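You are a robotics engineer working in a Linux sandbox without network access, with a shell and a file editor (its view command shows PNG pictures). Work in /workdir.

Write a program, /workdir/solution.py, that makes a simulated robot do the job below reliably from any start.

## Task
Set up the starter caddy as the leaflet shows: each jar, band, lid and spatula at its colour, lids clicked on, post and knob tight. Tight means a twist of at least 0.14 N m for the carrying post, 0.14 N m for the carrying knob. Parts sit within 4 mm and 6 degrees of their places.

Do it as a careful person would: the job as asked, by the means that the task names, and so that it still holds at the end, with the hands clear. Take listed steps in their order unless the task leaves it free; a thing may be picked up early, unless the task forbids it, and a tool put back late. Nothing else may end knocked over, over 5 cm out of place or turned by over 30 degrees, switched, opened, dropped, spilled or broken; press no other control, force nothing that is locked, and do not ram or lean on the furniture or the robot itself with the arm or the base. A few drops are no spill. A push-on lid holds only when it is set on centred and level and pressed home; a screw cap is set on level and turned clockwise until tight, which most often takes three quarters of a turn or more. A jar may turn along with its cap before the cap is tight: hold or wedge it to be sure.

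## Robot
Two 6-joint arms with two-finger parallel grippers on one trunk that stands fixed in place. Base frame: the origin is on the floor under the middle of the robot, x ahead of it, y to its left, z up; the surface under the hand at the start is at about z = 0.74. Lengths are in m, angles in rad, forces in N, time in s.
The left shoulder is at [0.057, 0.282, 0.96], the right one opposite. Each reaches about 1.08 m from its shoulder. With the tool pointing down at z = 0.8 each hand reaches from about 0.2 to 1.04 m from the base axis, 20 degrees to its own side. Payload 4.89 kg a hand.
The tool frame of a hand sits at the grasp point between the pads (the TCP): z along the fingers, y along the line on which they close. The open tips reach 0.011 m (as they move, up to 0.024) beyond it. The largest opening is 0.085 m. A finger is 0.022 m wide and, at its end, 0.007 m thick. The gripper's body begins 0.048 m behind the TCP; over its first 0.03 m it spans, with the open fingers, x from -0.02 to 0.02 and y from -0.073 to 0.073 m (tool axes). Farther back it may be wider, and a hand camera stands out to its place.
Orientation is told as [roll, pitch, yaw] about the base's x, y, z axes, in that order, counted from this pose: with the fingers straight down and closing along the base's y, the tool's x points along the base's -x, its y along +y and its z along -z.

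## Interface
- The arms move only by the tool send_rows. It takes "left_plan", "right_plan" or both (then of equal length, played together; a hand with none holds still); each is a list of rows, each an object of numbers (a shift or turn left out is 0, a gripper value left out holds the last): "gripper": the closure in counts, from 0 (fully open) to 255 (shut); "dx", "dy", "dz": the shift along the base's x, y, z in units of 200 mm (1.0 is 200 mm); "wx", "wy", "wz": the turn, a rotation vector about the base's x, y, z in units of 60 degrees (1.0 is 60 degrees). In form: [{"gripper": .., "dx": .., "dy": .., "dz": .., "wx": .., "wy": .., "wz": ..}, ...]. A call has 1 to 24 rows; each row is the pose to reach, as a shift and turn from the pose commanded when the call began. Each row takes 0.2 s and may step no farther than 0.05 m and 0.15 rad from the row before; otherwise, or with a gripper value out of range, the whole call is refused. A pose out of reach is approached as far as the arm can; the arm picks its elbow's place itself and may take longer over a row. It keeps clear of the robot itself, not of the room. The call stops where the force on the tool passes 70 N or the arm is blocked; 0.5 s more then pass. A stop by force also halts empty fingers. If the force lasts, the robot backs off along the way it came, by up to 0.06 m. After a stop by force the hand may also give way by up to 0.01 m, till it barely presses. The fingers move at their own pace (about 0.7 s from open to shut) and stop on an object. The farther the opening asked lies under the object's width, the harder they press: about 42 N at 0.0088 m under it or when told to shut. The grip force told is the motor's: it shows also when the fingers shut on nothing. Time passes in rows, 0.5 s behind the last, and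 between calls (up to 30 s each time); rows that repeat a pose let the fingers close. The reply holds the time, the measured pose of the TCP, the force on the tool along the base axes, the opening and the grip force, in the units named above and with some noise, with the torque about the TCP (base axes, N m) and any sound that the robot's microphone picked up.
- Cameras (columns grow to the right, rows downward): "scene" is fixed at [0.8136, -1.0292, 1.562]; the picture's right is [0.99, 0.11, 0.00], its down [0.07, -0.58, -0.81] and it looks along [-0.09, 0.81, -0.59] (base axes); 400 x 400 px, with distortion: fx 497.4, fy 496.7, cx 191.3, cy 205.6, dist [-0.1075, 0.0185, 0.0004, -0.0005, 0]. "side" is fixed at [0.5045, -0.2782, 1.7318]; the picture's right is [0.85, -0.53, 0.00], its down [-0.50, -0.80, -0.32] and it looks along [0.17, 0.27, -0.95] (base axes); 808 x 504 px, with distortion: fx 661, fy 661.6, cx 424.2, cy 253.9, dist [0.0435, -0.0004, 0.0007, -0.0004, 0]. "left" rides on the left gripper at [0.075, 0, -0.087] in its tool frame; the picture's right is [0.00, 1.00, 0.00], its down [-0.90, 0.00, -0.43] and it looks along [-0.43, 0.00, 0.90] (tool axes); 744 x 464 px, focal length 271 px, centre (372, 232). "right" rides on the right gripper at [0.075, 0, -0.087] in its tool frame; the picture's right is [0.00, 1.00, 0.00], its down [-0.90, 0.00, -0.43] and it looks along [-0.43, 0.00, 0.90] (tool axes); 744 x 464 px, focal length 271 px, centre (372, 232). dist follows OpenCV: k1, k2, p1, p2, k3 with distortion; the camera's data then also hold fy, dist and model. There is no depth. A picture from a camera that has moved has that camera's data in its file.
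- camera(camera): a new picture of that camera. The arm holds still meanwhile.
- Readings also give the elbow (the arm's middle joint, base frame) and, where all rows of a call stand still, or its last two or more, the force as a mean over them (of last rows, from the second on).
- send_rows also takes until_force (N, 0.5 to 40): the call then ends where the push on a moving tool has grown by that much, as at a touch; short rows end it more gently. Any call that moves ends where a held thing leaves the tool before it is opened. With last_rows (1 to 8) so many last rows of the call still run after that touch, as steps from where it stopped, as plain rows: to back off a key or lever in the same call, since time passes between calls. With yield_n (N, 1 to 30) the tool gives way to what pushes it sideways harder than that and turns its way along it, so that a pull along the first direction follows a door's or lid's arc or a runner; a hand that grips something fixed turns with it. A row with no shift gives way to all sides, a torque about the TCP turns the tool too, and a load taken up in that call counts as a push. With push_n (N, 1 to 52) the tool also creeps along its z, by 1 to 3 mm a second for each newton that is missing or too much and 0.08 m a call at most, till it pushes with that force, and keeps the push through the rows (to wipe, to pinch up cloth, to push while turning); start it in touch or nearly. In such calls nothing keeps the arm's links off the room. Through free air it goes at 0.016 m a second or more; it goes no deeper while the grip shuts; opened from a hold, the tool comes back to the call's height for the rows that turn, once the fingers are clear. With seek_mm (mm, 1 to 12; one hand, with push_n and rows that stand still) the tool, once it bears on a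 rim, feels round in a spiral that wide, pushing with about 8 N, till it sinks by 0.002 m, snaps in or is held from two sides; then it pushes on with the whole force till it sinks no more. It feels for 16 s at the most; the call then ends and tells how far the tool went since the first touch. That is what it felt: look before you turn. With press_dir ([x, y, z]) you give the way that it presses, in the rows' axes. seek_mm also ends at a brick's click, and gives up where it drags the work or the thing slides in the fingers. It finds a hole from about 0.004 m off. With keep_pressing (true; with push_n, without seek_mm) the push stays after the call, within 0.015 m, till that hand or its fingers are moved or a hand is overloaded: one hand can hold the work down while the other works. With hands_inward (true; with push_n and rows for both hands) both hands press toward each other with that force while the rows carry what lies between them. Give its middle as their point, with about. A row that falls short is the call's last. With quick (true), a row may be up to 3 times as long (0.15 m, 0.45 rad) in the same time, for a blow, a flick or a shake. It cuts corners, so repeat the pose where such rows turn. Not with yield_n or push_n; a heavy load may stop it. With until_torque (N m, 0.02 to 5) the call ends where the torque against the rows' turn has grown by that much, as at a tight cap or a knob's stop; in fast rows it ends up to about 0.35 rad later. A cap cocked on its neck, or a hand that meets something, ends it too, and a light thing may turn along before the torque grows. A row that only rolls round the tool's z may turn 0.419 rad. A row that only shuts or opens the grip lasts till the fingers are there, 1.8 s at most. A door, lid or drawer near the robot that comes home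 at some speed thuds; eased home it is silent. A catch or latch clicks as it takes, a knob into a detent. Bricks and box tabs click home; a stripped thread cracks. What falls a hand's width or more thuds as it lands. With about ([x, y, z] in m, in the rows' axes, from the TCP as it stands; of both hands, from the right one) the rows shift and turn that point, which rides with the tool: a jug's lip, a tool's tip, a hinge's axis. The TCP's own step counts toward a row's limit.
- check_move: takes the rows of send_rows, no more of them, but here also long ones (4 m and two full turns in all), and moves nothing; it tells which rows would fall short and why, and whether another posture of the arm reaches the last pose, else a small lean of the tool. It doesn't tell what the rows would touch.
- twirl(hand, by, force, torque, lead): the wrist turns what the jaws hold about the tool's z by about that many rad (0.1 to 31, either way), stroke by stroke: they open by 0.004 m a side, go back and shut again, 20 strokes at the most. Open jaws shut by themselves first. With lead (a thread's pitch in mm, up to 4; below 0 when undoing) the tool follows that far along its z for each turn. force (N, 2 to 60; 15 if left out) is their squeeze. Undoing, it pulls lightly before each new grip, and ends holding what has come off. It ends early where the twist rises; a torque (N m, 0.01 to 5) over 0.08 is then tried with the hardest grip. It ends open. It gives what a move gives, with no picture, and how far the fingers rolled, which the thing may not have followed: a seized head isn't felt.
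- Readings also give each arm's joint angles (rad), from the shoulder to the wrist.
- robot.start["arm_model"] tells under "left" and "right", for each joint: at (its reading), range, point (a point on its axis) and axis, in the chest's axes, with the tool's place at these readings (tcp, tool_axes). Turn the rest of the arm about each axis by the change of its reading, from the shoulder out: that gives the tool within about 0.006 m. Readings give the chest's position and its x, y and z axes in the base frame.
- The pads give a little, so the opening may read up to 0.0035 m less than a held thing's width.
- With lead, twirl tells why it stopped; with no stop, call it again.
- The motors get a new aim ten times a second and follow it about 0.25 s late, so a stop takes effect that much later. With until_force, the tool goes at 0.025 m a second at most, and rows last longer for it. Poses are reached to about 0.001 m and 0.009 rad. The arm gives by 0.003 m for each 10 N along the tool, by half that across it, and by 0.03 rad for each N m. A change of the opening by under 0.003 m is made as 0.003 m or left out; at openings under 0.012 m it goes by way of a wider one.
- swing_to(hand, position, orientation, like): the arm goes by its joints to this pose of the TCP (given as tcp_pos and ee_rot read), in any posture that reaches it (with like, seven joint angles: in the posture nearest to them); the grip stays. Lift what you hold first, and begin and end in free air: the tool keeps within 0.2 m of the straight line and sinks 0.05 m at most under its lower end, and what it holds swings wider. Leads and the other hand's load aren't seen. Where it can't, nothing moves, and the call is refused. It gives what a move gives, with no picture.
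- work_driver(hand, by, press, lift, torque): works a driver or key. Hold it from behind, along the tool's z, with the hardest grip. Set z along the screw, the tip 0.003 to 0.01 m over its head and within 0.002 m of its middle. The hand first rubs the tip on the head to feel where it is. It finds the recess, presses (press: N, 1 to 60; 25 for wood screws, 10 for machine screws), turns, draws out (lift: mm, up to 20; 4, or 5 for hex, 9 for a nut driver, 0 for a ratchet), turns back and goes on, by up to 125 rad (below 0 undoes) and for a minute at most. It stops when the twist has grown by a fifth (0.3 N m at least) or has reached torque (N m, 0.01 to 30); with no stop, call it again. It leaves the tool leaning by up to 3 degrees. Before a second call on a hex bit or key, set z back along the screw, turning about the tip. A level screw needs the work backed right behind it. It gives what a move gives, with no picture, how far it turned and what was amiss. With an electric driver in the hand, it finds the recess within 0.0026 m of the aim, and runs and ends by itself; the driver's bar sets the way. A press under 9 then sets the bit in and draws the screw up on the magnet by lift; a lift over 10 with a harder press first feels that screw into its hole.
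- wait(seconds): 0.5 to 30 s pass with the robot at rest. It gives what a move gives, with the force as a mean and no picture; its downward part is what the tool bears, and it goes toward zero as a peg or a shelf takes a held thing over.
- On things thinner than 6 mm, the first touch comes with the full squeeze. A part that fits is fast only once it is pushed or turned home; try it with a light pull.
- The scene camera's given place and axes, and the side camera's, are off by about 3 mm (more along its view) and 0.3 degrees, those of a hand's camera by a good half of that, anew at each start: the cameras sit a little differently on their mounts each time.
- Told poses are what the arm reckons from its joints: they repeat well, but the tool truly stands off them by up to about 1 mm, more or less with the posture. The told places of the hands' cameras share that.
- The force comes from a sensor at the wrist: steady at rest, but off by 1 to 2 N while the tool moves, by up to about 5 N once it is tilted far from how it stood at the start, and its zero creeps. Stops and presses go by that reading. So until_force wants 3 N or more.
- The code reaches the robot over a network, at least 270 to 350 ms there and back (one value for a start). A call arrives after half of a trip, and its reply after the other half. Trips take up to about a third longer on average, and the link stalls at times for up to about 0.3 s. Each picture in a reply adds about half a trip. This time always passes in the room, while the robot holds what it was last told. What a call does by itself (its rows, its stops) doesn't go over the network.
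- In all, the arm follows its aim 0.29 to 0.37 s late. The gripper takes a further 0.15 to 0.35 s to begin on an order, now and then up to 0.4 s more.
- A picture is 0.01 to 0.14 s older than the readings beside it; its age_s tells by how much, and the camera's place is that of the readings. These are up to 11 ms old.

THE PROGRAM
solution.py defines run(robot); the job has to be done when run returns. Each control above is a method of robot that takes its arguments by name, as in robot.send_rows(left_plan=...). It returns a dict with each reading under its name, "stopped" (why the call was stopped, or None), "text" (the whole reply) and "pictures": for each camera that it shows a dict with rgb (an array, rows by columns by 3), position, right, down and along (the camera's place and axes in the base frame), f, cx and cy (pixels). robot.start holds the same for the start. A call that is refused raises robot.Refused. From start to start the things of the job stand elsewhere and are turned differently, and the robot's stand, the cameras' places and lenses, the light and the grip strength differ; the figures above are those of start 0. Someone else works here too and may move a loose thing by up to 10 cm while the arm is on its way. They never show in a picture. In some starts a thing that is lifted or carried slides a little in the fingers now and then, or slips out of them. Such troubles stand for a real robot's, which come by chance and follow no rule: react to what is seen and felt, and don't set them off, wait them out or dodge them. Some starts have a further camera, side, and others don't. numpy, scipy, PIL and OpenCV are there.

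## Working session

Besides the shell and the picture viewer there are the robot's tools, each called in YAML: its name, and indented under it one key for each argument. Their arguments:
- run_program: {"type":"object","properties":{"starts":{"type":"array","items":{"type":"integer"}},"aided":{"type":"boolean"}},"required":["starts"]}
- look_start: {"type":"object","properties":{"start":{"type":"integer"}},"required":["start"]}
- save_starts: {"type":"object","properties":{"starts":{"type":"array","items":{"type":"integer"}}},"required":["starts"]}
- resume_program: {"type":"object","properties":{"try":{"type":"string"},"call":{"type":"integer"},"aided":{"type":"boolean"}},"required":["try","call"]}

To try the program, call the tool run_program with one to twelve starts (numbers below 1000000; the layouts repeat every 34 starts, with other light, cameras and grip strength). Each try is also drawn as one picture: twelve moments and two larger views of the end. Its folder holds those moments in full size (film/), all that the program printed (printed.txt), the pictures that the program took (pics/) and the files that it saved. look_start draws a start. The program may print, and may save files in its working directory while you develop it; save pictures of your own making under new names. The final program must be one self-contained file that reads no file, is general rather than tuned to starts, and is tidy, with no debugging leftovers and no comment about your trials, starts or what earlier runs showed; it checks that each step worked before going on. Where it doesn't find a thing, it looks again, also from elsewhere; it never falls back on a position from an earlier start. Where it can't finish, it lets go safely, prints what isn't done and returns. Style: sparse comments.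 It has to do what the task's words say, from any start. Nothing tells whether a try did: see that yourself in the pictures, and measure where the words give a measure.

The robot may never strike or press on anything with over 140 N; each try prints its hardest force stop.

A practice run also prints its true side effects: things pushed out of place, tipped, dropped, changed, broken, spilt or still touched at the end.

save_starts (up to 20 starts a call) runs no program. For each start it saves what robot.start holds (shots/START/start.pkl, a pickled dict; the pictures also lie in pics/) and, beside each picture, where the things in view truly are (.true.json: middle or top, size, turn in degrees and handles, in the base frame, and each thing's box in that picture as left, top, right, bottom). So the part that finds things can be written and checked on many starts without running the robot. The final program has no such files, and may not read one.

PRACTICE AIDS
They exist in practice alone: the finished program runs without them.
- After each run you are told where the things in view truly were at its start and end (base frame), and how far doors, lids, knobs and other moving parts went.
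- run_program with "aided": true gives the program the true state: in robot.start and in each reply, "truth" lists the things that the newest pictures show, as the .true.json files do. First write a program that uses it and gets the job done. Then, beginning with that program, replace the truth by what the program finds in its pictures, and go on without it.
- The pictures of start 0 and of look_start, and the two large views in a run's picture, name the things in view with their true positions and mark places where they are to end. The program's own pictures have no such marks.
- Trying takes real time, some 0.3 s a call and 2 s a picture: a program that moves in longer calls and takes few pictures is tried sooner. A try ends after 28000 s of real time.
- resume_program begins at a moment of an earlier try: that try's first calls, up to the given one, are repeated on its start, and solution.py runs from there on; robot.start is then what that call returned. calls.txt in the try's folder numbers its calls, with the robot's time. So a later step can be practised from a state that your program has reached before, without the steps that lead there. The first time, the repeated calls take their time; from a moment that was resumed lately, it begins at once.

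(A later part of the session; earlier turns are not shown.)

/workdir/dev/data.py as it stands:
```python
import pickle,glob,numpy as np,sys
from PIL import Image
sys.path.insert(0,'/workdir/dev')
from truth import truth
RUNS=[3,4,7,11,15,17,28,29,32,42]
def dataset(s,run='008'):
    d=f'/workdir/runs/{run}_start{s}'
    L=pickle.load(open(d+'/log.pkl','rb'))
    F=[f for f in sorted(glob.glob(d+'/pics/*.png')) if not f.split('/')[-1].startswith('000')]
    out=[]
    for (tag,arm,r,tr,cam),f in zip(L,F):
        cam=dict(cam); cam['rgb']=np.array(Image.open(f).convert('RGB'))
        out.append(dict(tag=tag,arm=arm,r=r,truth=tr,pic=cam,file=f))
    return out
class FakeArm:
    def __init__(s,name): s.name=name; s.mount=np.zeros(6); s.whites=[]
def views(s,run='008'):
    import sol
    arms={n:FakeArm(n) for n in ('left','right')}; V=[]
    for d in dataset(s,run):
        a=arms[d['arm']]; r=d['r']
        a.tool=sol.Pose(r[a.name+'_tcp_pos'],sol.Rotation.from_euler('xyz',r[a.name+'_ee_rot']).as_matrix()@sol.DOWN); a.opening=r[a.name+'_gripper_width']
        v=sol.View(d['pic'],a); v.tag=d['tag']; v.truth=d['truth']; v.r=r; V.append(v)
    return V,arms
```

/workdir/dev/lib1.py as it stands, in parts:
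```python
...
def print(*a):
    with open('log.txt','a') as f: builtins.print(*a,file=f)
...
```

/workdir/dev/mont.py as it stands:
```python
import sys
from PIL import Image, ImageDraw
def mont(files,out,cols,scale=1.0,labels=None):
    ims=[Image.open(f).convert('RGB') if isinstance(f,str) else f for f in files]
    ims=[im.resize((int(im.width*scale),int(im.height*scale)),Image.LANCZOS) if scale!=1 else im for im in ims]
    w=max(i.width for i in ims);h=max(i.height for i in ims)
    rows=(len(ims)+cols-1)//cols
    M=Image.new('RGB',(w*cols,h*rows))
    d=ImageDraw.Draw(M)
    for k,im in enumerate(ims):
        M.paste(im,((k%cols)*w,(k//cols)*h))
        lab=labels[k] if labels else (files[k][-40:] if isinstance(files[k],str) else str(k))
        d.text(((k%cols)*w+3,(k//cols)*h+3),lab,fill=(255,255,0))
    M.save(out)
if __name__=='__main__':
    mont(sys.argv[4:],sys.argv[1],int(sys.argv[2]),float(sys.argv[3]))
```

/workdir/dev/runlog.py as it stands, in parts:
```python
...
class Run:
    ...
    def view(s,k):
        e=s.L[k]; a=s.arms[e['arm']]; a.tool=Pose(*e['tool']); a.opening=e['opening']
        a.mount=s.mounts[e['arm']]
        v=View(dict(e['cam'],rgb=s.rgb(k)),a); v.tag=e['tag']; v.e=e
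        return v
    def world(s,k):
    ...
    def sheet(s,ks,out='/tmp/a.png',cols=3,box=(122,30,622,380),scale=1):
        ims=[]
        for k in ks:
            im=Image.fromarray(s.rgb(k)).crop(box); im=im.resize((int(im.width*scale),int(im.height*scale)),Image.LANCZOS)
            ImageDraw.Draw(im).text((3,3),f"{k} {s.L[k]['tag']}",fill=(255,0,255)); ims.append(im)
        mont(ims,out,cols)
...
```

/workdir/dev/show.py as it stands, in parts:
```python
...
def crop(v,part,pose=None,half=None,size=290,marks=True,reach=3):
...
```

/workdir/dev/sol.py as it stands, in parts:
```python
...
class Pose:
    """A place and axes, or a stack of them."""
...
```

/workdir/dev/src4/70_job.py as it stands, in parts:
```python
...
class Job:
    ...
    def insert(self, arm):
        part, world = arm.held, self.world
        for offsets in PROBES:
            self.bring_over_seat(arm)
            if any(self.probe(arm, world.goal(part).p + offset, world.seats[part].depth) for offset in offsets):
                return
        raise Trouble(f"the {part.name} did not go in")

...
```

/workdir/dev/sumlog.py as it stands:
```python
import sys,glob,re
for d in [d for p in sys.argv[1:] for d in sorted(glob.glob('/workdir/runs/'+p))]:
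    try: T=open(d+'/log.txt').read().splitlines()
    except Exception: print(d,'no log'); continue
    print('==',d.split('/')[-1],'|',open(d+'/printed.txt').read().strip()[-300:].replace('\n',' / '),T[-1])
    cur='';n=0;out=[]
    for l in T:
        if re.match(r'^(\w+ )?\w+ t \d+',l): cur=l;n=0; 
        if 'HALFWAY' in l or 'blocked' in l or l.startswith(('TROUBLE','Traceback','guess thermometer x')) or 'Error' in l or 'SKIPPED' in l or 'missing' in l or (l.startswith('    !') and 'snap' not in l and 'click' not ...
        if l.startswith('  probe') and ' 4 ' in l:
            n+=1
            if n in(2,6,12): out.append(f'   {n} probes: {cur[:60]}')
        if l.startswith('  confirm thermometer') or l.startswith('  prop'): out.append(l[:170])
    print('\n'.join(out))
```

```bash
cd /workdir && python dev/sumlog.py '022*' | cut -c1-260
```

```text
== 022_start110 | The caddy is set up. cpu 160
   TROUBLE the red jar is not where it was
   TROUBLE the red jar is not where it was
   thermometer t 1412 right lean 98 w 36.0 46.0 cost 10.6 HALFWAY
   TROUBLE the thermometer was not between the fingers
   thermometer t 1460 right lean 94 w 5.0 23.0 cost 11.6 HALFWAY
   TROUBLE the thermometer was not between the fingers
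   thermometer t 1516 right lean 98 w 36.0 46.0 cost 14.4 HALFWAY
   thermometer t 1531 right lean 94 w 36.0 46.0 cost 14.3 HALFWAY
   TROUBLE the thermometer was not between the fingers
   thermometer t 1576 right lean -98 w 36.0 46.0 cost 14.6 HALFWAY
   TROUBLE the thermometer was not between the fingers
   thermometer t 1637 right lean 116 w 5.0 15.0 cost 15.8 HALFWAY
  prop [1.2, 0.3, 0.7] [-7.4, 0.2, 105.3] [-1.1, 0.4, 0.0]
  confirm thermometer 169 0.82 0.8 [0.2, -0.2, 0.1] [60.7, 59.1] mid [-3.7, 0.4]  
  confirm thermometer 170 0.89 0.76 [-0.1, -0.5, -0.1] [61.4, 58.8] mid [-3.4, 0.4]  
== 022_start111 | The caddy is set up. cpu 64
  prop [-1.1, 0.2, 0.4] [7.4, 0.2, 105.0] [0.2, 0.1, 1.1]
  confirm thermometer 118 0.92 0.76 [-0.1, 0.1, -0.6] [64.9, -55.9] mid [3.7, 0.0]  
  confirm thermometer 119 0.87 0.73 [0.4, 0.9, -0.1] [58.4, -64.4] mid [3.6, 0.4]  
== 022_start112 | The caddy is set up. cpu 68
   TROUBLE the red jar is not where it was
       missing blue band
   2 probes: blue spatula t 1211 right lean 0 w 21.0 39.0 cost 1.0 
  prop [-0.8, -0.1, 0.1] [7.6, -0.2, 104.8] [-0.6, 0.9, -0.2]
  confirm thermometer 124 0.86 0.78 [-0.0, -0.5, -0.3] [-46.4, -63.1] mid [3.8, -0.1]  
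  confirm thermometer 125 0.93 0.74 [0.0, -0.8, 1.1] [-53.0, -61.1] mid [4.1, -0.3]  
== 022_start113 | The caddy is set up. cpu 66
   TROUBLE the green jar was not between the fingers
  prop [1.2, -0.2, 0.2] [-7.2, 0.4, 104.9] [1.5, 0.3, 1.1]
  confirm thermometer 123 0.91 0.85 [-0.0, 0.4, -0.1] [0.5, 80.6] mid [-4.0, 0.4]  
  confirm thermometer 124 0.93 0.79 [-0.6, -0.2, 0.1] [-4.1, 82.3] mid [-3.4, -0.5]  
== 022_start115 | The caddy is set up. cpu 65
  prop [-0.5, -0.2, 0.1] [7.6, -0.3, 104.8] [-0.4, 0.1, -0.5]
  confirm thermometer 120 0.91 0.86 [-0.1, 0.1, -0.6] [60.6, -64.8] mid [3.8, 0.1]  
  confirm thermometer 121 0.86 0.68 [-0.0, 0.4, -0.0] [55.8, -70.9] mid [3.7, 0.0]  
== 022_start117 | The caddy is set up. cpu 139
       ! 585 right ['stopped in row 1 (right hand): the held thing left the tool; the commanded pose is now the measured one']
   TROUBLE the green jar slipped out of the fingers
       missing blue band
       missing blue lid
   green jar t 605 right lean 45 w 52.5 70.5 cost 8.6 HALFWAY
       ! 1376 right ['stopped in row 7 (right hand): the held thing left the tool; the commanded pose is now the measured one']
   TROUBLE the red spatula slipped out of the fingers
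   red spatula t 1400 right lean -101 w 11.0 29.0 cost 14.4 HALFWAY
       ! 1501 right ['stopped in row 14 (right hand): the held thing left the tool; the commanded pose is now the measured one']
   TROUBLE the red spatula slipped out of the fingers
   red spatula t 1525 right lean 98 w 21.0 39.0 cost 9.0 HALFWAY
   2 probes: thermometer t 1711 right lean 45 w 36.0 54.0 cost 5.5 
  prop [-0.3, -0.1, 1.4] [7.5, -0.4, 106.1] [-0.5, -0.2, 2.2]
  confirm thermometer 171 0.87 0.74 [-0.1, 0.7, 0.7] [71.3, -54.1] mid [3.4, 1.2]  
   TROUBLE the red spatula stands askew
  confirm thermometer 172 0.66 0.48 [-0.0, -0.6, 0.4] [67.4, -53.8] mid [4.2, 0.3]  
  confirm thermometer 181 0.67 0.41 [-0.3, -0.5, -0.7] [81.6, -47.8] mid [4.7, 0.5]  
== 022_start118 | The caddy is set up. cpu 217
   2 probes: thermometer t 1427 right lean 41 w 36.0 54.0 cost 5.5 
   6 probes: thermometer t 1427 right lean 41 w 36.0 54.0 cost 5.5 
       ! 1577 right ['stopped in row 1 (right hand): the held thing left the tool; the commanded pose is now the measured one']
   TROUBLE the thermometer slipped out of the fingers
   TROUBLE the thermometer was not between the fingers
  confirm thermometer 221 0.42 0.29 [-0.1, -0.4, -0.3] [5.1, -2.1] mid [-0.8, -0.9]  
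== 022_start121 | The caddy is set up. cpu 89
   thermometer t 1372 right lean 112 w 36.0 54.0 cost 7.1 HALFWAY
   2 probes: thermometer t 1450 right lean 52 w 36.0 54.0 cost 2.7 
  prop [-1.0, 0.3, -10.5] [7.2, 0.4, 94.1] [1.7, 1.0, -0.6]
  confirm thermometer 128 0.67 0.57 [0.3, -0.5, 0.0] [54.1, -68.9] mid [4.3, -1.0]  
  confirm thermometer 129 0.65 0.44 [-1.1, 0.0, 0.1] [49.7, -59.9] mid [2.5, -1.4]  
== 022_start123 | Not done: the green jar (the green jar was not found). / Not done: the green band (its turn did not come). / Not done: the green lid (its turn did not come). cpu 109
       ! 570 left ['stopped in row 7 (left hand): the held thing left the tool; the commanded pose is now the measured one']
   TROUBLE the green jar slipped out of the fingers
   TROUBLE the green jar was not found
   TROUBLE the green jar was not found
  prop [1.0, -0.3, 0.2] [-7.8, -0.6, 104.8] [2.3, -2.1, 0.5]
  confirm thermometer 185 0.82 0.69 [0.2, -0.8, -0.4] [-63.2, 67.2] mid [-3.4, -0.3]  
  confirm thermometer 186 0.87 0.7 [0.8, 0.3, 0.3] [-71.5, 53.0] mid [-3.6, 0.1]  
   TROUBLE the green jar was not found
  confirm thermometer 231 0.86 0.67 [0.9, 0.1, -0.0] [-80.5, 53.7] mid [-3.4, 0.4]  
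  confirm thermometer 235 0.87 0.69 [-0.5, -0.1, 0.1] [-75.1, 54.0] mid [-3.5, 0.2]  
== 022_start125 | The caddy is set up. cpu 64
  prop [1.2, -0.8, -0.1] [-7.3, -0.1, 104.5] [0.5, -1.4, 0.7]
  confirm thermometer 117 0.79 0.77 [0.2, -1.1, -0.6] [-55.5, 64.9] mid [-2.9, -0.4]  
  confirm thermometer 118 0.89 0.72 [-0.1, -1.6, 0.3] [-59.7, 73.4] mid [-3.2, -0.8]  
== 022_start127 | The caddy is set up. cpu 82
   thermometer t 1372 right lean 109 w 36.0 54.0 cost 8.1 HALFWAY
  prop [0.7, 0.0, 0.5] [-7.3, 0.2, 105.1] [-0.2, -0.2, 2.9]
  confirm thermometer 126 0.81 0.79 [-0.0, 0.1, 0.2] [64.7, 58.9] mid [-4.0, -0.1]  
  confirm thermometer 127 0.89 0.75 [-0.5, 0.6, -0.1] [69.9, 54.2] mid [-4.0, -0.3]  
== 022_start132 | The caddy is set up. cpu 66
  prop [1.4, -0.1, 0.0] [-7.6, 0.2, 104.7] [-0.1, -0.2, 0.6]
  confirm thermometer 118 0.81 0.65 [0.1, -0.6, -0.5] [-63.9, 63.2] mid [-3.6, -0.2]  
  confirm thermometer 119 0.89 0.7 [-0.3, -0.9, 0.4] [-64.7, 63.9] mid [-3.8, -0.6]  
```

```bash
cd /workdir && sed -n '/^thermometer t/,$p' runs/022_start118/log.txt | grep -v "cand\|  base\|confirm [^t]" | cut -c1-170 | head -120
```

```text
thermometer t 1427 right lean 41 w 36.0 54.0 cost 5.5 
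  sight 114 0.79 0.78 [0.2, -1.1, 0.0] tilt [-887.4, -431.7]
  gripped 34.0 42.3 [-0.4, -0.0, 1.1]
  hold 116 0.43 [1.1, 0.9, 0.0] 0.5 
  hold 117 0.48 [-0.1, 0.2, -0.1] 0.2 
  swing 0.3 
  probe [0.0, 0.0] [0.2, 0.2] 4 True height 22.7 of 22.0 [-0.3, 1.1] [0.4, -1.3, 0.2]
  hold 118 0.62 [-0.0, 0.1, -0.0] 0.2 
  swing 0.1 
  probe [0.0, 0.0] [-0.1, -0.1] 4 True height 22.6 of 22.0 [0.0, -0.4] [1.0, -1.8, 0.0]
  hold 119 0.53 [-0.0, -0.8, -0.0] 0.3 
  swing 0.5 
  probe [1.3, -0.5] [0.4, 0.3] 4 True height 22.6 of 22.0 [0.0, 0.1] [0.6, -1.5, 0.3]
  hold 120 0.5 [0.1, 0.1, 0.0] 0.1 
  swing 0.8 
  probe [-1.3, 0.5] [0.1, 0.3] 4 True height 22.6 of 22.0 [0.2, 0.3] [1.0, -1.6, 0.4]
  hold 121 0.46 [0.2, 0.2, 0.1] 0.1 
  swing 0.2 
  probe [2.6, -1.0] [-0.3, 0.2] 4 True height 22.5 of 22.0 [-0.3, -0.1] [0.5, -1.5, 0.3]
  hold 122 0.51 [0.1, 1.0, 0.0] 0.7 
  swing -0.4 
  probe [-2.6, 1.0] [-0.0, 0.1] 4 True height 22.3 of 22.0 [0.1, -0.1] [1.3, -1.6, 0.6]
  hold 123 0.52 [0.0, -0.4, 0.0] 0.1 
  swing 1.0 
  probe [3.9, -1.5] [0.0, 0.1] 4 True height 22.4 of 22.0 [0.2, -0.1] [0.7, -1.7, 0.1]
  hold 124 0.52 [0.2, 1.1, 0.1] 0.7 
  swing 0.6 
  probe [-4.1, 0.8] [0.7, -0.2] 4 True height 22.2 of 22.0 [1.1, -0.1] [0.2, -1.8, 0.2]
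  hold 125 0.47 [0.1, 0.3, 0.0] 0.2 
  swing 1.8 
  hold 126 0.35 [0.1, 0.2, 0.0] 0.0 
  swing 2.0 
    ! 1577 right ['stopped in row 1 (right hand): the held thing left the tool; the commanded pose is now the measured one']
TROUBLE the thermometer slipped out of the fingers
  locate thermometer [602.1, -30.2, 783.0] [127, 128, 129] 0.46 [823.8, -216.3, 746.0]
  close [127, 128, 129, 130, 131] 0.46 [816.7, -215.2, 746.0] 1 
  locate thermometer [600.0, -20.0, 783.0] [132, 133, 134] 0.42 [823.2, -220.0, 746.0]
  close [132, 133, 134, 135, 136] 0.48 [890.8, -158.8, 746.0] 2 
  locate thermometer [600.0, -220.0, 755.0] [137, 138, 139] 0.5 [842.3, -195.7, 746.0]
  close [137, 138, 139, 140, 141] 0.46 [907.5, -147.2, 746.0] 2 
  locate thermometer [800.0, -20.0, 755.0] [142, 143, 144] 0.44 [824.5, -207.3, 746.0]
  close [142, 143, 144, 145, 146] 0.43 [827.5, -210.1, 746.0] 0 
  locate thermometer [400.0, -20.0, 755.0] [147, 148, 149] 0.57 [604.1, -31.7, 746.0]
  close [147, 148, 149, 150, 151] 0.6 [874.2, -166.6, 746.0] 0 
thermometer t 1728 right lean 0 w 36.0 54.0 cost 0.0 
  sight 152 0.44 0.33 [5.1, -1.8, 0.0] tilt [17.0, -12.8]
thermometer t 1742 right lean 0 w 36.0 54.0 cost 0.1 
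  sight 154 0.38 0.32 [-0.2, 0.8, 0.0] tilt [19.1, -22.8]
  gripped 26.0 0.1 [-0.1, 0.2, -0.1]
TROUBLE the thermometer was not between the fingers
  locate thermometer [880.1, -168.9, 787.0] [156, 157, 158] 0.39 [871.9, -170.7, 746.0]
  close [156, 157, 158, 159, 160] 0.38 [604.6, -32.9, 746.0] 3 
  locate thermometer [800.0, -220.0, 787.0] [161, 162, 163] 0.41 [845.2, -197.7, 746.0]
  close [161, 162, 163, 164, 165] 0.46 [874.8, -175.7, 746.0] 1 
  locate thermometer [1000.0, -220.0, 755.0] [166, 167, 168] 0.47 [1214.2, -388.7, 741.4]
  close [166, 167, 168, 169, 170] 0.42 [1295.3, -408.6, 741.4] 81 
  locate thermometer [800.0, -20.0, 755.0] [171, 172, 173] 0.41 [827.9, -208.5, 746.0]
  close [171, 172, 173, 174, 175] 0.41 [600.4, -32.4, 746.0] 1 
  locate thermometer [1000.0, -20.0, 787.0] [176, 177, 178] 0.37 [873.7, -130.3, 766.4]
  close [176, 177, 178, 179, 180] 0.41 [810.3, -161.7, 850.2] 170 
  locate thermometer [600.0, -220.0, 755.0] [181, 182, 183] 0.49 [842.7, -195.2, 746.0]
  close [181, 182, 183, 184, 185] 0.42 [845.0, -201.3, 746.0] 1 
  locate thermometer [600.0, -20.0, 783.0] [186, 187, 188] 0.39 [821.8, -218.2, 746.0]
  close [186, 187, 188, 189, 190] 0.44 [904.4, -147.4, 746.0] 1 
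  locate thermometer [800.0, 180.0, 755.0] [191, 192, 193] 0.47 [884.4, -160.7, 746.0]
  close [191, 192, 193, 194, 195] 0.43 [886.6, -161.5, 746.0] 1 
  locate thermometer [600.0, 180.0, 755.0] [196, 197, 198] 0.57 [874.1, -174.8, 746.0]
  close [196, 197, 198, 199, 200] 0.52 [600.2, -31.3, 746.0] 0 
  locate thermometer [400.0, -20.0, 755.0] [201, 202, 203] 0.51 [603.6, -31.3, 746.0]
  close [201, 202, 203, 204, 205] 0.51 [875.8, -166.8, 746.0] 1 
  locate thermometer [400.0, 180.0, 755.0] [206, 207, 208] 0.5 [549.2, -15.3, 796.8]
  close [206, 207, 208, 209, 210] 0.44 [883.9, -163.5, 746.0] 2 
  locate thermometer [600.0, 380.0, 755.0] [211, 212, 213] 0.37 [650.9, 499.3, 741.4]
  close [211, 212, 213, 214, 215] 0.38 [644.0, 500.4, 741.4] 81 
  locate thermometer [200.0, 180.0, 755.0] [216, 217, 218] 0.5 [352.8, 196.9, 741.4]
  close [216, 217, 218, 219, 220] 0.39 [407.7, 254.4, 741.4] 81 
  confirm thermometer 221 0.42 0.29 [-0.1, -0.4, -0.3] [5.1, -2.1] mid [-0.8, -0.9]  
cpu 217
```

```bash
cd /workdir && sed -n '/^green jar t/,/^yellow jar t/p' runs/022_start123/log.txt | grep -v "  base" | cut -c1-130 | grep -v "cand [0-9]* 0.0 " | head -90
```

```text
green jar t 550 left lean 15 w 48.0 66.0 cost 0.6 
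  sight 36 0.79 0.82 [-1.0, 2.0, 0.0] tilt [0.0, 0.0]
  gripped 47.2 33.0 [-0.0, -0.1, -0.0]
  hold 37 0.95 [0.2, -0.0, 0.0] 0.0 
    ! 570 left ['stopped in row 7 (left hand): the held thing left the tool; the commanded pose is now the measured one']
TROUBLE the green jar slipped out of the fingers
      cand 3 1.0 0.04 0.0 [629.4, 50.7, 750.0] 0
      cand 4 1.0 0.03 0.0 [758.5, 39.3, 750.0] 0
      cand 5 1.0 0.04 0.0 [690.8, 113.1, 750.0] 0
      cand 6 0.08 0.16 0.08 [565.3, 259.7, 823.8] 165
      cand 7 0.41 0.14 0.09 [559.2, 257.7, 815.0] 136
      cand 8 0.72 0.17 0.07 [559.5, 279.4, 820.0] 133
  locate green jar [575.0, 86.3, 783.0] [38, 39, 40] 0.1 [559.5, 279.4, 820.0]
      cand 3 1.0 0.04 0.0 [630.4, 52.7, 750.0] 0
      cand 4 1.0 0.06 0.0 [762.5, 41.3, 750.0] 0
      cand 5 1.0 0.05 0.0 [687.8, 110.1, 750.0] 0
      cand 7 0.06 0.25 0.22 [587.6, 329.4, 768.0] 0
      cand 10 0.39 0.64 0.69 [574.4, 349.1, 765.8] 89
  locate green jar [600.0, 180.0, 755.0] [41, 42, 43] 0.26 [574.4, 349.1, 765.8]
      cand 3 1.0 0.03 0.0 [628.4, 54.7, 750.0] 0
      cand 4 1.0 0.03 0.0 [762.5, 42.3, 750.0] 0
      cand 5 1.0 0.02 0.0 [691.8, 110.1, 750.0] 0
      cand 6 0.54 0.12 0.02 [531.9, 89.8, 868.8] 117
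      cand 7 0.9 0.1 0.06 [483.7, 58.0, 899.4] 158
      cand 8 0.71 0.13 0.03 [534.5, 69.4, 889.3] 135
      cand 9 0.36 0.14 0.04 [531.4, 65.9, 895.0] 138
      cand 11 0.41 0.2 0.09 [493.7, 62.9, 886.6] 146
  locate green jar [600.0, -20.0, 755.0] [44, 45, 46] 0.08 [483.7, 58.0, 899.4]
      cand 3 1.0 0.04 0.0 [628.4, 53.7, 750.0] 0
      cand 4 1.0 0.03 0.0 [762.5, 42.3, 750.0] 0
      cand 5 1.0 0.02 0.0 [691.8, 110.1, 750.0] 0
      cand 7 0.85 0.16 0.22 [596.6, 339.4, 781.1] 109
      cand 9 0.33 0.39 0.43 [575.0, 350.2, 760.5] 73
  locate green jar [400.0, 180.0, 755.0] [47, 48, 49] 0.15 [596.6, 339.4, 781.1]
      cand 3 1.0 0.05 0.0 [629.4, 52.7, 750.0] 0
      cand 4 1.0 0.16 0.0 [760.5, 40.3, 750.0] 0
      cand 5 1.0 0.05 0.0 [691.8, 114.1, 750.0] 0
  locate green jar [400.0, -20.0, 755.0] [50, 51, 52] 0.0 None
      cand 3 1.0 0.08 0.0 [628.4, 54.7, 750.0] 0
      cand 4 1.0 0.07 0.0 [758.5, 39.3, 750.0] 0
      cand 5 1.0 0.06 0.0 [687.8, 110.1, 750.0] 0
  locate green jar [800.0, 180.0, 755.0] [53, 54, 55] 0.0 None
      cand 3 1.0 0.05 0.0 [628.4, 50.7, 750.0] 0
      cand 4 1.0 0.06 0.0 [758.5, 39.3, 750.0] 0
      cand 5 1.0 0.08 0.0 [687.8, 112.1, 750.0] 0
  locate green jar [800.0, -20.0, 783.0] [56, 57, 58] 0.0 None
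      cand 3 1.0 0.08 0.06 [626.4, 54.1, 750.0] 0
      cand 4 1.0 0.06 0.0 [758.5, 39.3, 750.0] 0
      cand 5 1.0 0.07 0.0 [691.8, 111.1, 750.0] 0
      cand 6 0.27 0.22 0.13 [638.0, 345.0, 740.0] 0
      cand 10 0.7 0.38 0.29 [597.2, 355.1, 751.6] 26
  locate green jar [600.0, 380.0, 755.0] [59, 60, 61] 0.24 [597.2, 355.1, 751.6]
      cand 3 1.0 0.08 0.0 [629.4, 54.7, 750.0] 0
      cand 4 1.0 0.08 0.0 [759.5, 42.3, 750.0] 0
      cand 5 1.0 0.13 0.0 [690.8, 114.1, 750.0] 0
  locate green jar [600.0, -220.0, 755.0] [62, 63, 64] 0.0 None
      cand 3 1.0 0.03 0.0 [632.4, 50.7, 750.0] 0
      cand 4 1.0 0.11 0.0 [758.5, 39.3, 750.0] 0
      cand 5 1.0 0.12 0.0 [687.8, 114.1, 750.0] 0
      cand 6 1.0 0.01 0.04 [566.1, 349.2, 740.0] 0
      cand 7 0.02 0.06 0.1 [571.1, 350.0, 768.0] 0
      cand 8 0.36 0.53 0.33 [579.9, 350.0, 764.3] 74
      cand 9 0.4 0.37 0.24 [583.2, 351.4, 756.8] 37
      cand 10 0.77 0.43 0.39 [596.8, 350.6, 766.8] 90
      cand 11 0.6 0.07 0.1 [523.1, 415.5, 825.1] 152
      cand 12 0.9 0.04 0.07 [538.2, 412.1, 817.2] 156
      cand 13 0.9 0.05 0.06 [532.4, 416.2, 816.8] 150
  locate green jar [400.0, 380.0, 755.0] [65, 66, 67] 0.32 [596.8, 350.6, 766.8]
      cand 3 1.0 0.13 0.0 [628.4, 50.7, 750.0] 0
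      cand 4 1.0 0.13 0.0 [758.5, 42.3, 750.0] 0
      cand 5 1.0 0.13 0.0 [687.8, 110.1, 750.0] 0
  locate green jar [800.0, -220.0, 787.0] [68, 69, 70] 0.0 None
      cand 3 1.0 0.13 0.0 [628.4, 50.7, 750.0] 0
      cand 4 1.0 0.08 0.0 [758.5, 43.3, 750.0] 0
      cand 5 1.0 0.13 0.0 [687.8, 110.1, 750.0] 0
  locate green jar [1000.0, -20.0, 755.0] [71, 72, 73] 0.0 None
      cand 3 1.0 0.13 0.0 [628.4, 50.7, 750.0] 0
      cand 4 1.0 0.05 0.0 [761.5, 39.3, 750.0] 0
      cand 5 1.0 0.13 0.0 [687.8, 110.1, 750.0] 0
  locate green jar [1000.0, -220.0, 755.0] [74, 75, 76] 0.0 None
TROUBLE the green jar was not found
yellow jar t 755 left lean 0 w 48.0 66.0 cost 0.7 
```

```bash
cd /workdir && rm -f /tmp/a.png /tmp/b.png && python - <<'E'
import sys; sys.path.insert(0,'dev')
from runlog import *
r=Run('022_start118'); r.sheet([116,117,118,120,122,124,125,126,127,128,129,221],out='/tmp/a.png',cols=4,box=(222,80,522,400),scale=1.3)
r=Run('022_start123'); r.sheet([41,42,43,59,60,61,65,66,67],out='/tmp/b.png',cols=3,box=(0,0,744,464),scale=0.75)
E
```

```text
(no output)
```

View /tmp/a.png

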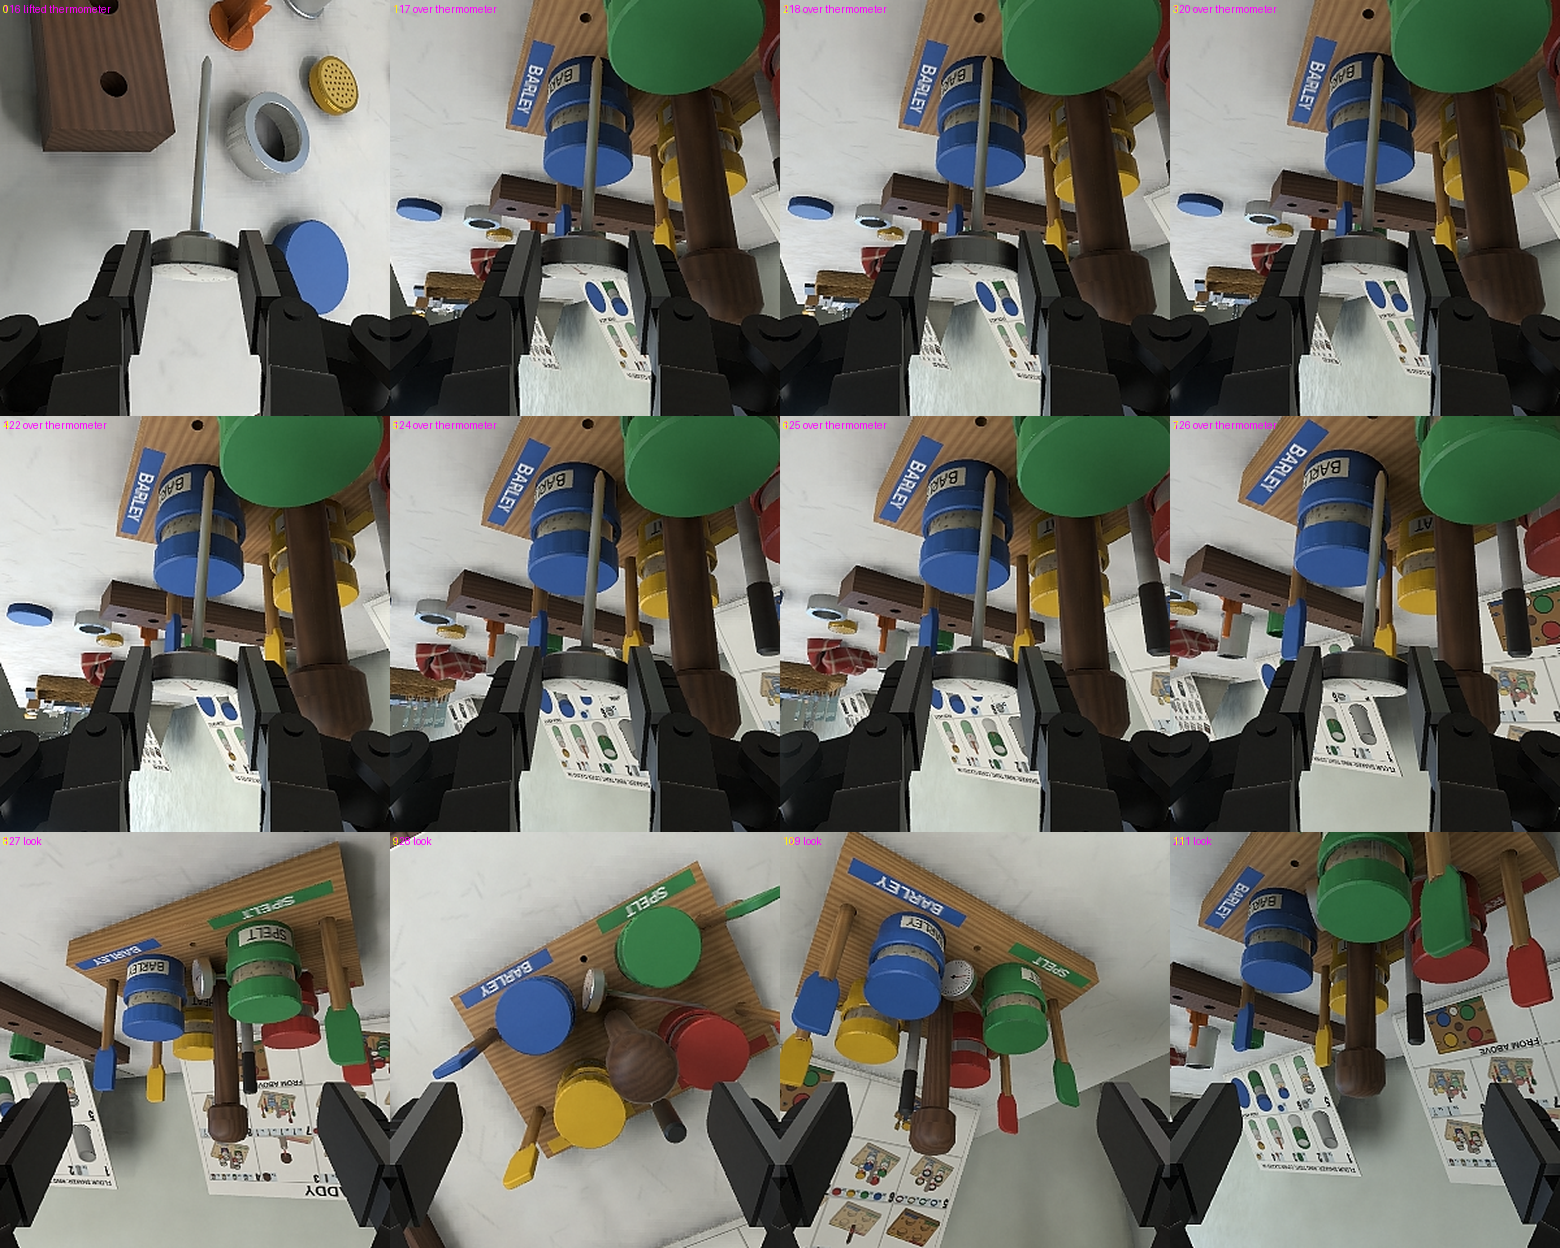

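View /tmp/b.png

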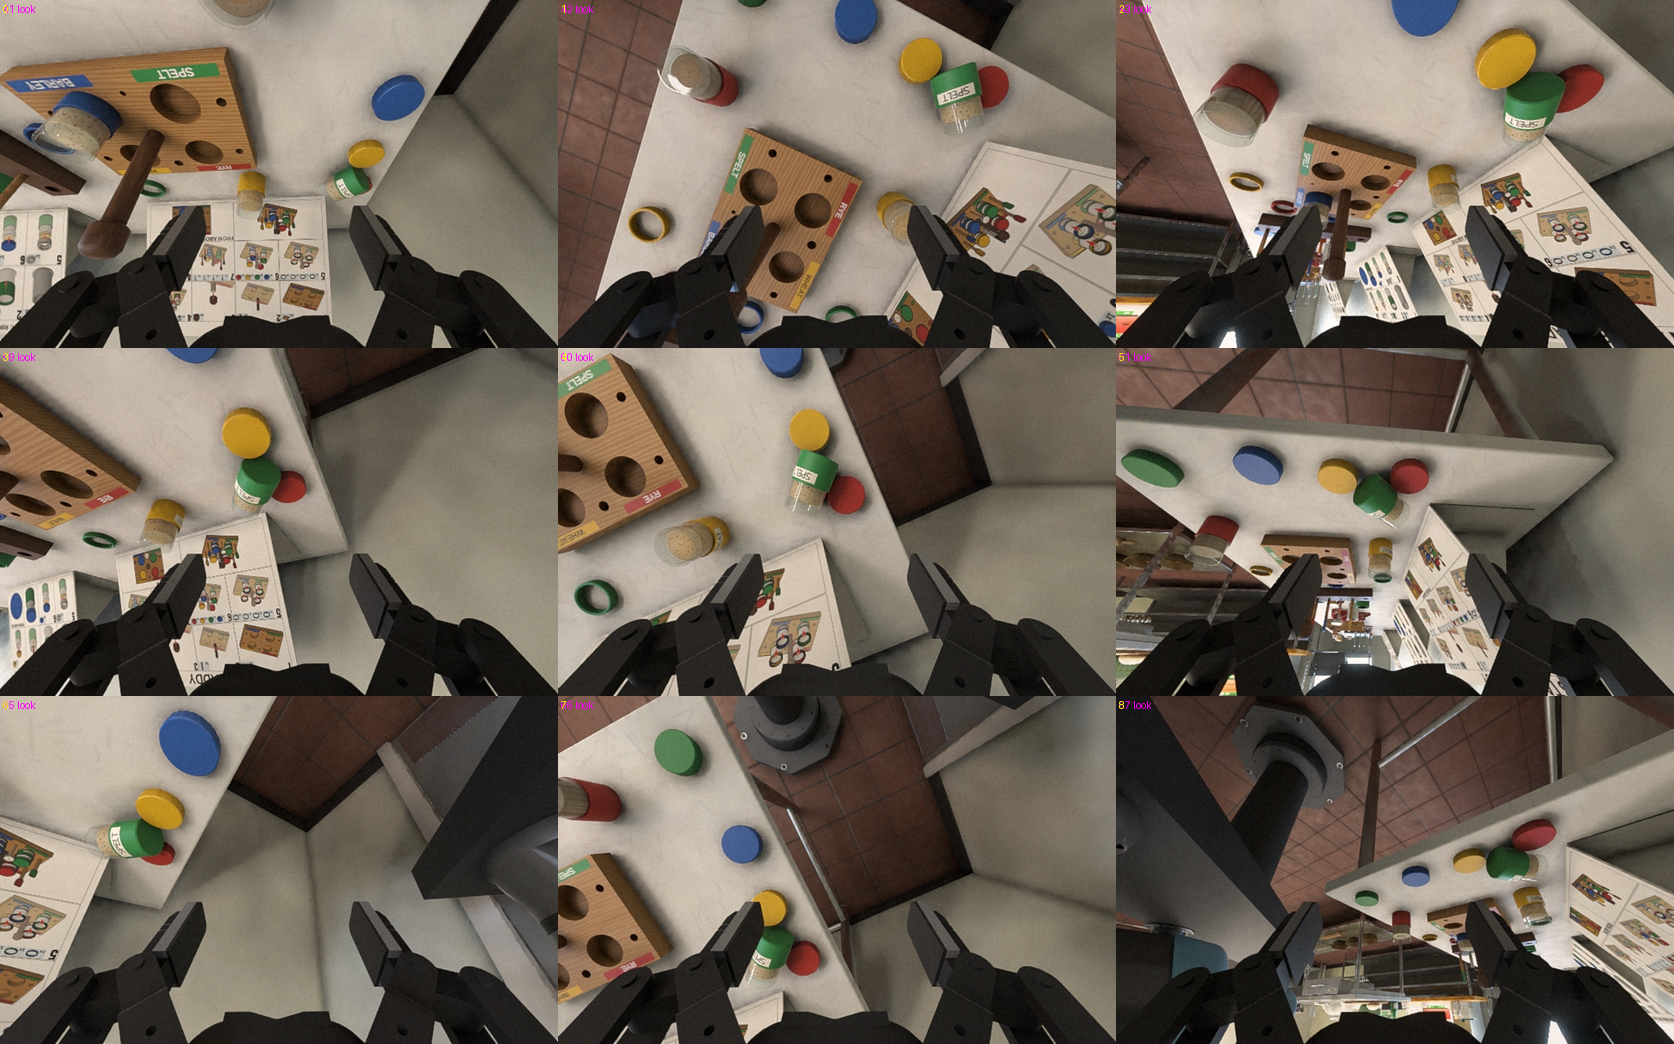

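```bash
cd /workdir && ls runs/022_start121 runs/022_start121/film; tail -5 runs/022_start121/printed.txt | cut -c1-300; python - <<'E'
import numpy as np
D={110:(611,-41,-135,570,5),111:(659,-1,-41,621,-50),112:(584,-3,-121,529,27),113:(772,41,-86,710,39),115:(661,11,-49,616,-33),117:(602,-18,-47,561,-60),121:(633,-23,-42,592,-74),123:(696,46,-45,650,5),125:(618,-32,-46,571,-72),127:(619,-23,-137,579,25),132:(674,8,-42,630,-35)}
for k,(x,y,a,u,v) in D.items():
    a=np.radians(a); d=np.array([u-x,v-y]); l=np.array([[np.cos(a),np.sin(a)],[-np.sin(a),np.cos(a)]])@d-(0,-62); print(k,l.round(1),np.hypot(*l).round(1))
E
for s in 121 117; do sed -n '/^thermometer t/,$p' runs/022_start$s/log.txt | grep -v "cand\|  base\|confirm [^t]" | cut -c1-150 | head -40; done
```

```text
runs/022_start121:
calls.txt
film
film.png
log.pkl
log.txt
pics
printed.txt
solution.py
world.pkl

runs/022_start121/film:
00_0s.png
01_28s.png
02_94s.png
03_131s.png
04_168s.png
05_322s.png
06_503s.png
07_700s.png
08_865s.png
09_1067s.png
10_1462s.png
11_1576s.png
The caddy is set up.
110 [-3.5  0.5] 3.6
111 [3.5 0.1] 3.5
112 [ 2.6 -0.6] 2.7
113 [-2.3  0. ] 2.3
115 [ 3.7 -0.8] 3.8
117 [2.8 3.4] 4.4
121 [ 3.7 -3.3] 4.9
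123 [-3.5  0.5] 3.6
125 [-3.9  0.4] 3.9
127 [-3.5 -0.4] 3.5
132 [-3.9  0.6] 4.0
thermometer t 1372 right lean 112 w 36.0 54.0 cost 7.1 HALFWAY
  sight 113 0.75 0.7 [2.8, -1.2, 0.0] tilt [980.3, -114.0]
  gripped 35.2 30.0 [-0.2, -0.1, 0.0]
  hold 115 0.57 [1.5, 0.4, 4.2] 0.6 
  hold 116 0.51 [-0.0, -0.1, 0.0] 0.6 
  probe [0.0, 0.0] [0.1, -0.1] 4 True height -4.8 of 0.0 [0.2, 0.2] [1.6, 0.5, 0.7]
  locate thermometer [365.0, 25.0, 755.0] [117, 118, 119] 0.74 [312.8, 5.8, 741.4]
  close [117, 118, 119, 120, 121] 0.73 [304.7, 0.1, 741.4] 81 
thermometer t 1450 right lean 52 w 36.0 54.0 cost 2.7 
  sight 122 0.53 0.51 [0.4, 1.6, 0.0] tilt [916.4, 366.1]
  gripped 35.2 35.3 [0.2, 0.2, 0.2]
  hold 124 0.6 [-6.0, -0.8, 10.3] 0.8 
  hold 125 0.6 [0.2, 0.2, 0.1] 0.1 
  swing 0.2 
  probe [0.0, 0.0] [0.2, -0.3] 4 True height 11.9 of 22.0 [0.5, -0.2] [1.6, 0.4, -0.1]
  probe [0.0, 0.0] [0.2, -0.3] 7 True height 11.9 of 22.0 [0.1, -0.2] [1.8, 0.5, 0.8]
  probe [0.0, 0.0] [0.2, -0.3] 10 True height 12.0 of 22.0 [-0.5, -0.5] [1.6, 0.6, 0.9]
  hold 126 0.62 [1.4, 0.1, -0.5] 0.1 
  swing -0.4 
  probe [0.0, 0.0] [-0.5, 0.4] 4 True height 11.0 of 22.0 [-0.2, 0.3] [1.9, 0.4, 0.6]
  probe [0.0, 0.0] [-0.5, 0.4] 7 True height 11.1 of 22.0 [-0.1, 0.5] [2.0, 0.1, 0.8]
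  probe [0.0, 0.0] [-0.5, 0.4] 10 True height 11.0 of 22.0 [0.2, 0.6] [1.4, 0.2, 0.5]
  hold 127 0.63 [-0.1, -0.1, -0.1] 0.1 
  swing 0.4 
  probe [1.3, 0.4] [-0.2, 0.0] 4 True height -10.8 of 22.0 [0.3, 0.0] [1.9, 0.2, 0.4]
  prop [-1.0, 0.3, -10.5] [7.2, 0.4, 94.1] [1.7, 1.0, -0.6]
  confirm thermometer 128 0.67 0.57 [0.3, -0.5, 0.0] [54.1, -68.9] mid [4.3, -1.0]  
  confirm thermometer 129 0.65 0.44 [-1.1, 0.0, 0.1] [49.7, -59.9] mid [2.5, -1.4]  
cpu 89
thermometer t 1711 right lean 45 w 36.0 54.0 cost 5.5 
  sight 163 0.8 0.85 [-0.9, -0.3, 0.0] tilt [-114.3, -980.2]
  gripped 35.2 23.7 [-0.2, 0.2, -0.8]
  hold 165 0.78 [0.0, -0.1, -0.0] 0.1 
  hold 166 0.81 [1.3, -0.0, -1.3] 0.1 
  swing -0.5 
  hold 167 0.81 [-0.1, 0.2, -0.1] 0.0 
  swing 12.3 
  hold 168 0.65 [-10.3, 0.9, 14.6] 10.1 
  swing -0.3 
  hold 169 0.91 [0.1, 0.3, 0.0] 0.2 
  swing -0.2 
  probe [0.0, 0.0] [0.3, 0.1] 4 True height 22.8 of 22.0 [0.3, 0.2] [-0.7, 0.2, 2.5]
  hold 170 0.9 [0.0, 0.2, -0.0] 0.2 
  swing -0.1 
  probe [0.0, 0.0] [-0.7, -0.0] 4 True height 1.0 of 22.0 [-0.5, 0.1] [-1.0, 0.3, 2.3]
  prop [-0.3, -0.1, 1.4] [7.5, -0.4, 106.1] [-0.5, -0.2, 2.2]
  confirm thermometer 171 0.87 0.74 [-0.1, 0.7, 0.7] [71.3, -54.1] mid [3.4, 1.2]  
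TROUBLE the red spatula stands askew
  confirm thermometer 172 0.66 0.48 [-0.0, -0.6, 0.4] [67.4, -53.8] mid [4.2, 0.3]  
red spatula t 1811 left lean 0 w 6.0 24.0 cost 0.2 
  sight 176 0.58 0.59 [1.4, -0.6, 0.0] tilt [-2.2, -6.6]
  gripped 6.0 24.7 [0.1, -0.3, 0.1]
  hold 178 0.87 [-0.2, -0.4, -0.0] 0.1 
  hold 179 0.91 [-0.1, 0.1, -0.0] 0.1 
  probe [0.0, 0.0] [-0.4, -0.7] 4 True height 0.2 of 22.0 [-0.3, -0.2] [-0.1, -1.1, 1.0]
  confirm thermometer 181 0.67 0.41 [-0.3, -0.5, -0.7] [81.6, -47.8] mid [4.7, 0.5]  
cpu 139
```

```bash
cd /workdir && cat dev/show.py dev/thhold.py | head -70; grep -h -B1 "swing" runs/022_*/log.txt | grep hold | awk '{print $3}' | tr '\n' ' '
```

```text
import numpy as np,cv2
from PIL import Image,ImageDraw
from mont import mont
def crop(v,part,pose=None,half=None,size=290,marks=True,reach=3):
    import sol
    pose=pose or part.pose
    c=v.project(pose.apply([0,0,part.height/2]))
    P=np.vstack([v.project(o.edges(pose,v.pose.p)[0][0]) for o in part.outlines])
    c=(P.min(0)+P.max(0))/2
    half=half or max(15,(P.max(0)-P.min(0)).max()/2+8); k=size/(2*half)
    M=np.array([[k,0,size/2-k*c[0]],[0,k,size/2-k*c[1]]])
    im=Image.fromarray(cv2.warpAffine(v.rgb,M,(size,size),flags=cv2.INTER_CUBIC)); d=ImageDraw.Draw(im)
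    for o in part.outlines:
        p,n,w=o.edges(pose,v.pose.p)
        for q in v.project(p[0][w[0]>0.3]):
            u=M@[*q,1]; d.ellipse([u[0]-1,u[1]-1,u[0]+1,u[1]+1],fill=(0,255,255))
    if marks:
        for q in sol.Marks(part.outlines,pose,v,reach).pixels:
            u=M@[*q,1]; d.point([(u[0],u[1]),(u[0]+1,u[1]),(u[0],u[1]+1),(u[0]+1,u[1]+1)],fill=(255,0,255))
    return im
def best_views(V,pose,n,h=0.0):
    ok=[v for v in V if v.open_at(v.project(pose.p+[0,0,h]))]
    return sorted(ok,key=lambda v:np.linalg.norm(v.pose.p-pose.p))[:n]
def top(P,size=(290,370),lines=()):
    im=np.full((size[1],size[0],3),255,np.uint8); k=size[0]/1.1
    f=lambda p:(int((p[0]-.3)*k),int((.7-p[1])*k))
    for p in P:
        c=cv2.applyColorMap(np.uint8([[np.clip((p[2]-.74)/.28,0,1)*255]]),cv2.COLORMAP_JET)[0,0][::-1]
        cv2.circle(im,f(p),1,[int(x) for x in c],-1)
    for L in lines: cv2.polylines(im,[np.array([f(p) for p in L],np.int32)],True,(0,0,0))
    return Image.fromarray(im)
import sys;sys.path.insert(0,'/workdir/dev')
from runlog import *
from holdstat import true_of
import sol
ims=[]
for d in [d for p in sys.argv[1:] for d in sorted(glob.glob('/workdir/runs/'+p))]:
    L=pickle.load(open(d+'/log.pkl','rb')); ks=[k for k,e in enumerate(L) if e.get('held')=='thermometer' and e['tag']]
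    if not ks: continue
    r=Run(d.split('/')[-1])
    for k in ks:
        v=r.view(k); e=r.L[k]; W=r.world(k); th=W.thermometer; first=e['tag'].startswith('lifted')
        if first: ih=Pose(*e['in_hand'])
        p0=v.tool@ih; th.pose=p0
        p1,q=fit_held(th,p0,v,0.002 if first else 0.0003,W.hiding(th))
        p=p1 if first else swung_to_tip(p1,v.without([make_box(W.goal(th).shifted(0.022*Z),(0.001,0.001),0)]))
        ih=v.tool.inverse()@p
        t=true_of(e,th,p); er=lambda p: np.round((np.array(t['centre'])-p.apply(0.055*Z))@v.tool.R*1e3,1) if t else None
        print(d[-11:],k,e['tag'][:6],'q',round(q,2),'lean',round(math.degrees(math.acos(-ih.R[2,2]))),'err before',er(p0),'after',er(p),'turn',np.round(turn_between(p0.R,p1.R)@v.tool.R/DEG,1)[:2],'swing',np.round(turn_between(p1.R,p.R)@v.tool.R/DEG,1)[1],'tilt',round(tilt_of(p)/DEG,1),t and t['tilt'])
        if not first:
            c=v.project(p.apply(0.004*Z)); s=5
            M=np.array([[s,0,60-s*c[0]],[0,s,110-s*c[1]]])
            im=Image.fromarray(cv2.warpAffine(v.rgb,M,(120,200),flags=cv2.INTER_CUBIC)); dr=ImageDraw.Draw(im)
            for pp,col in ((p1,(255,0,0)),(p,(0,255,255))):
                u=M@[*v.project(pp.p),1]; dr.line([u[0]-25,u[1],u[0]-15,u[1]],fill=col);dr.line([u[0]+25,u[1],u[0]+15,u[1]],fill=col)
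            dr.text((2,14),f'{d[-11:-8]} {k}',fill=(255,0,255)); ims.append(im)
mont(ims[:50],'/tmp/a.png',10)
```

```bash
cd /workdir; rm -f /tmp/a.png; python - <<'E'
import sys; sys.path.insert(0,'dev')
from runlog import *
ims=[]
for name,ks in (('022_start121',[115,122,123,124,125,127]),('022_start117',[165,166,167,168,169,170])):
    r=Run(name)
    for k in ks:
        v=r.view(k); W=r.world(k+1); th=W.thermometer; e=r.L[k+1]
        p=v.tool@Pose(*e['in_hand']) if r.L[k]['held'] and e['held'] else r.world(k).thermometer.pose
        im=crop(v,th,p,size=400,marks=False); ImageDraw.Draw(im).text((3,14),f'{name[-3:]} {k}',fill=(255,0,255)); ims.append(im)
mont(ims,'/tmp/a.png',4)
E
```

```text
(no output)
```

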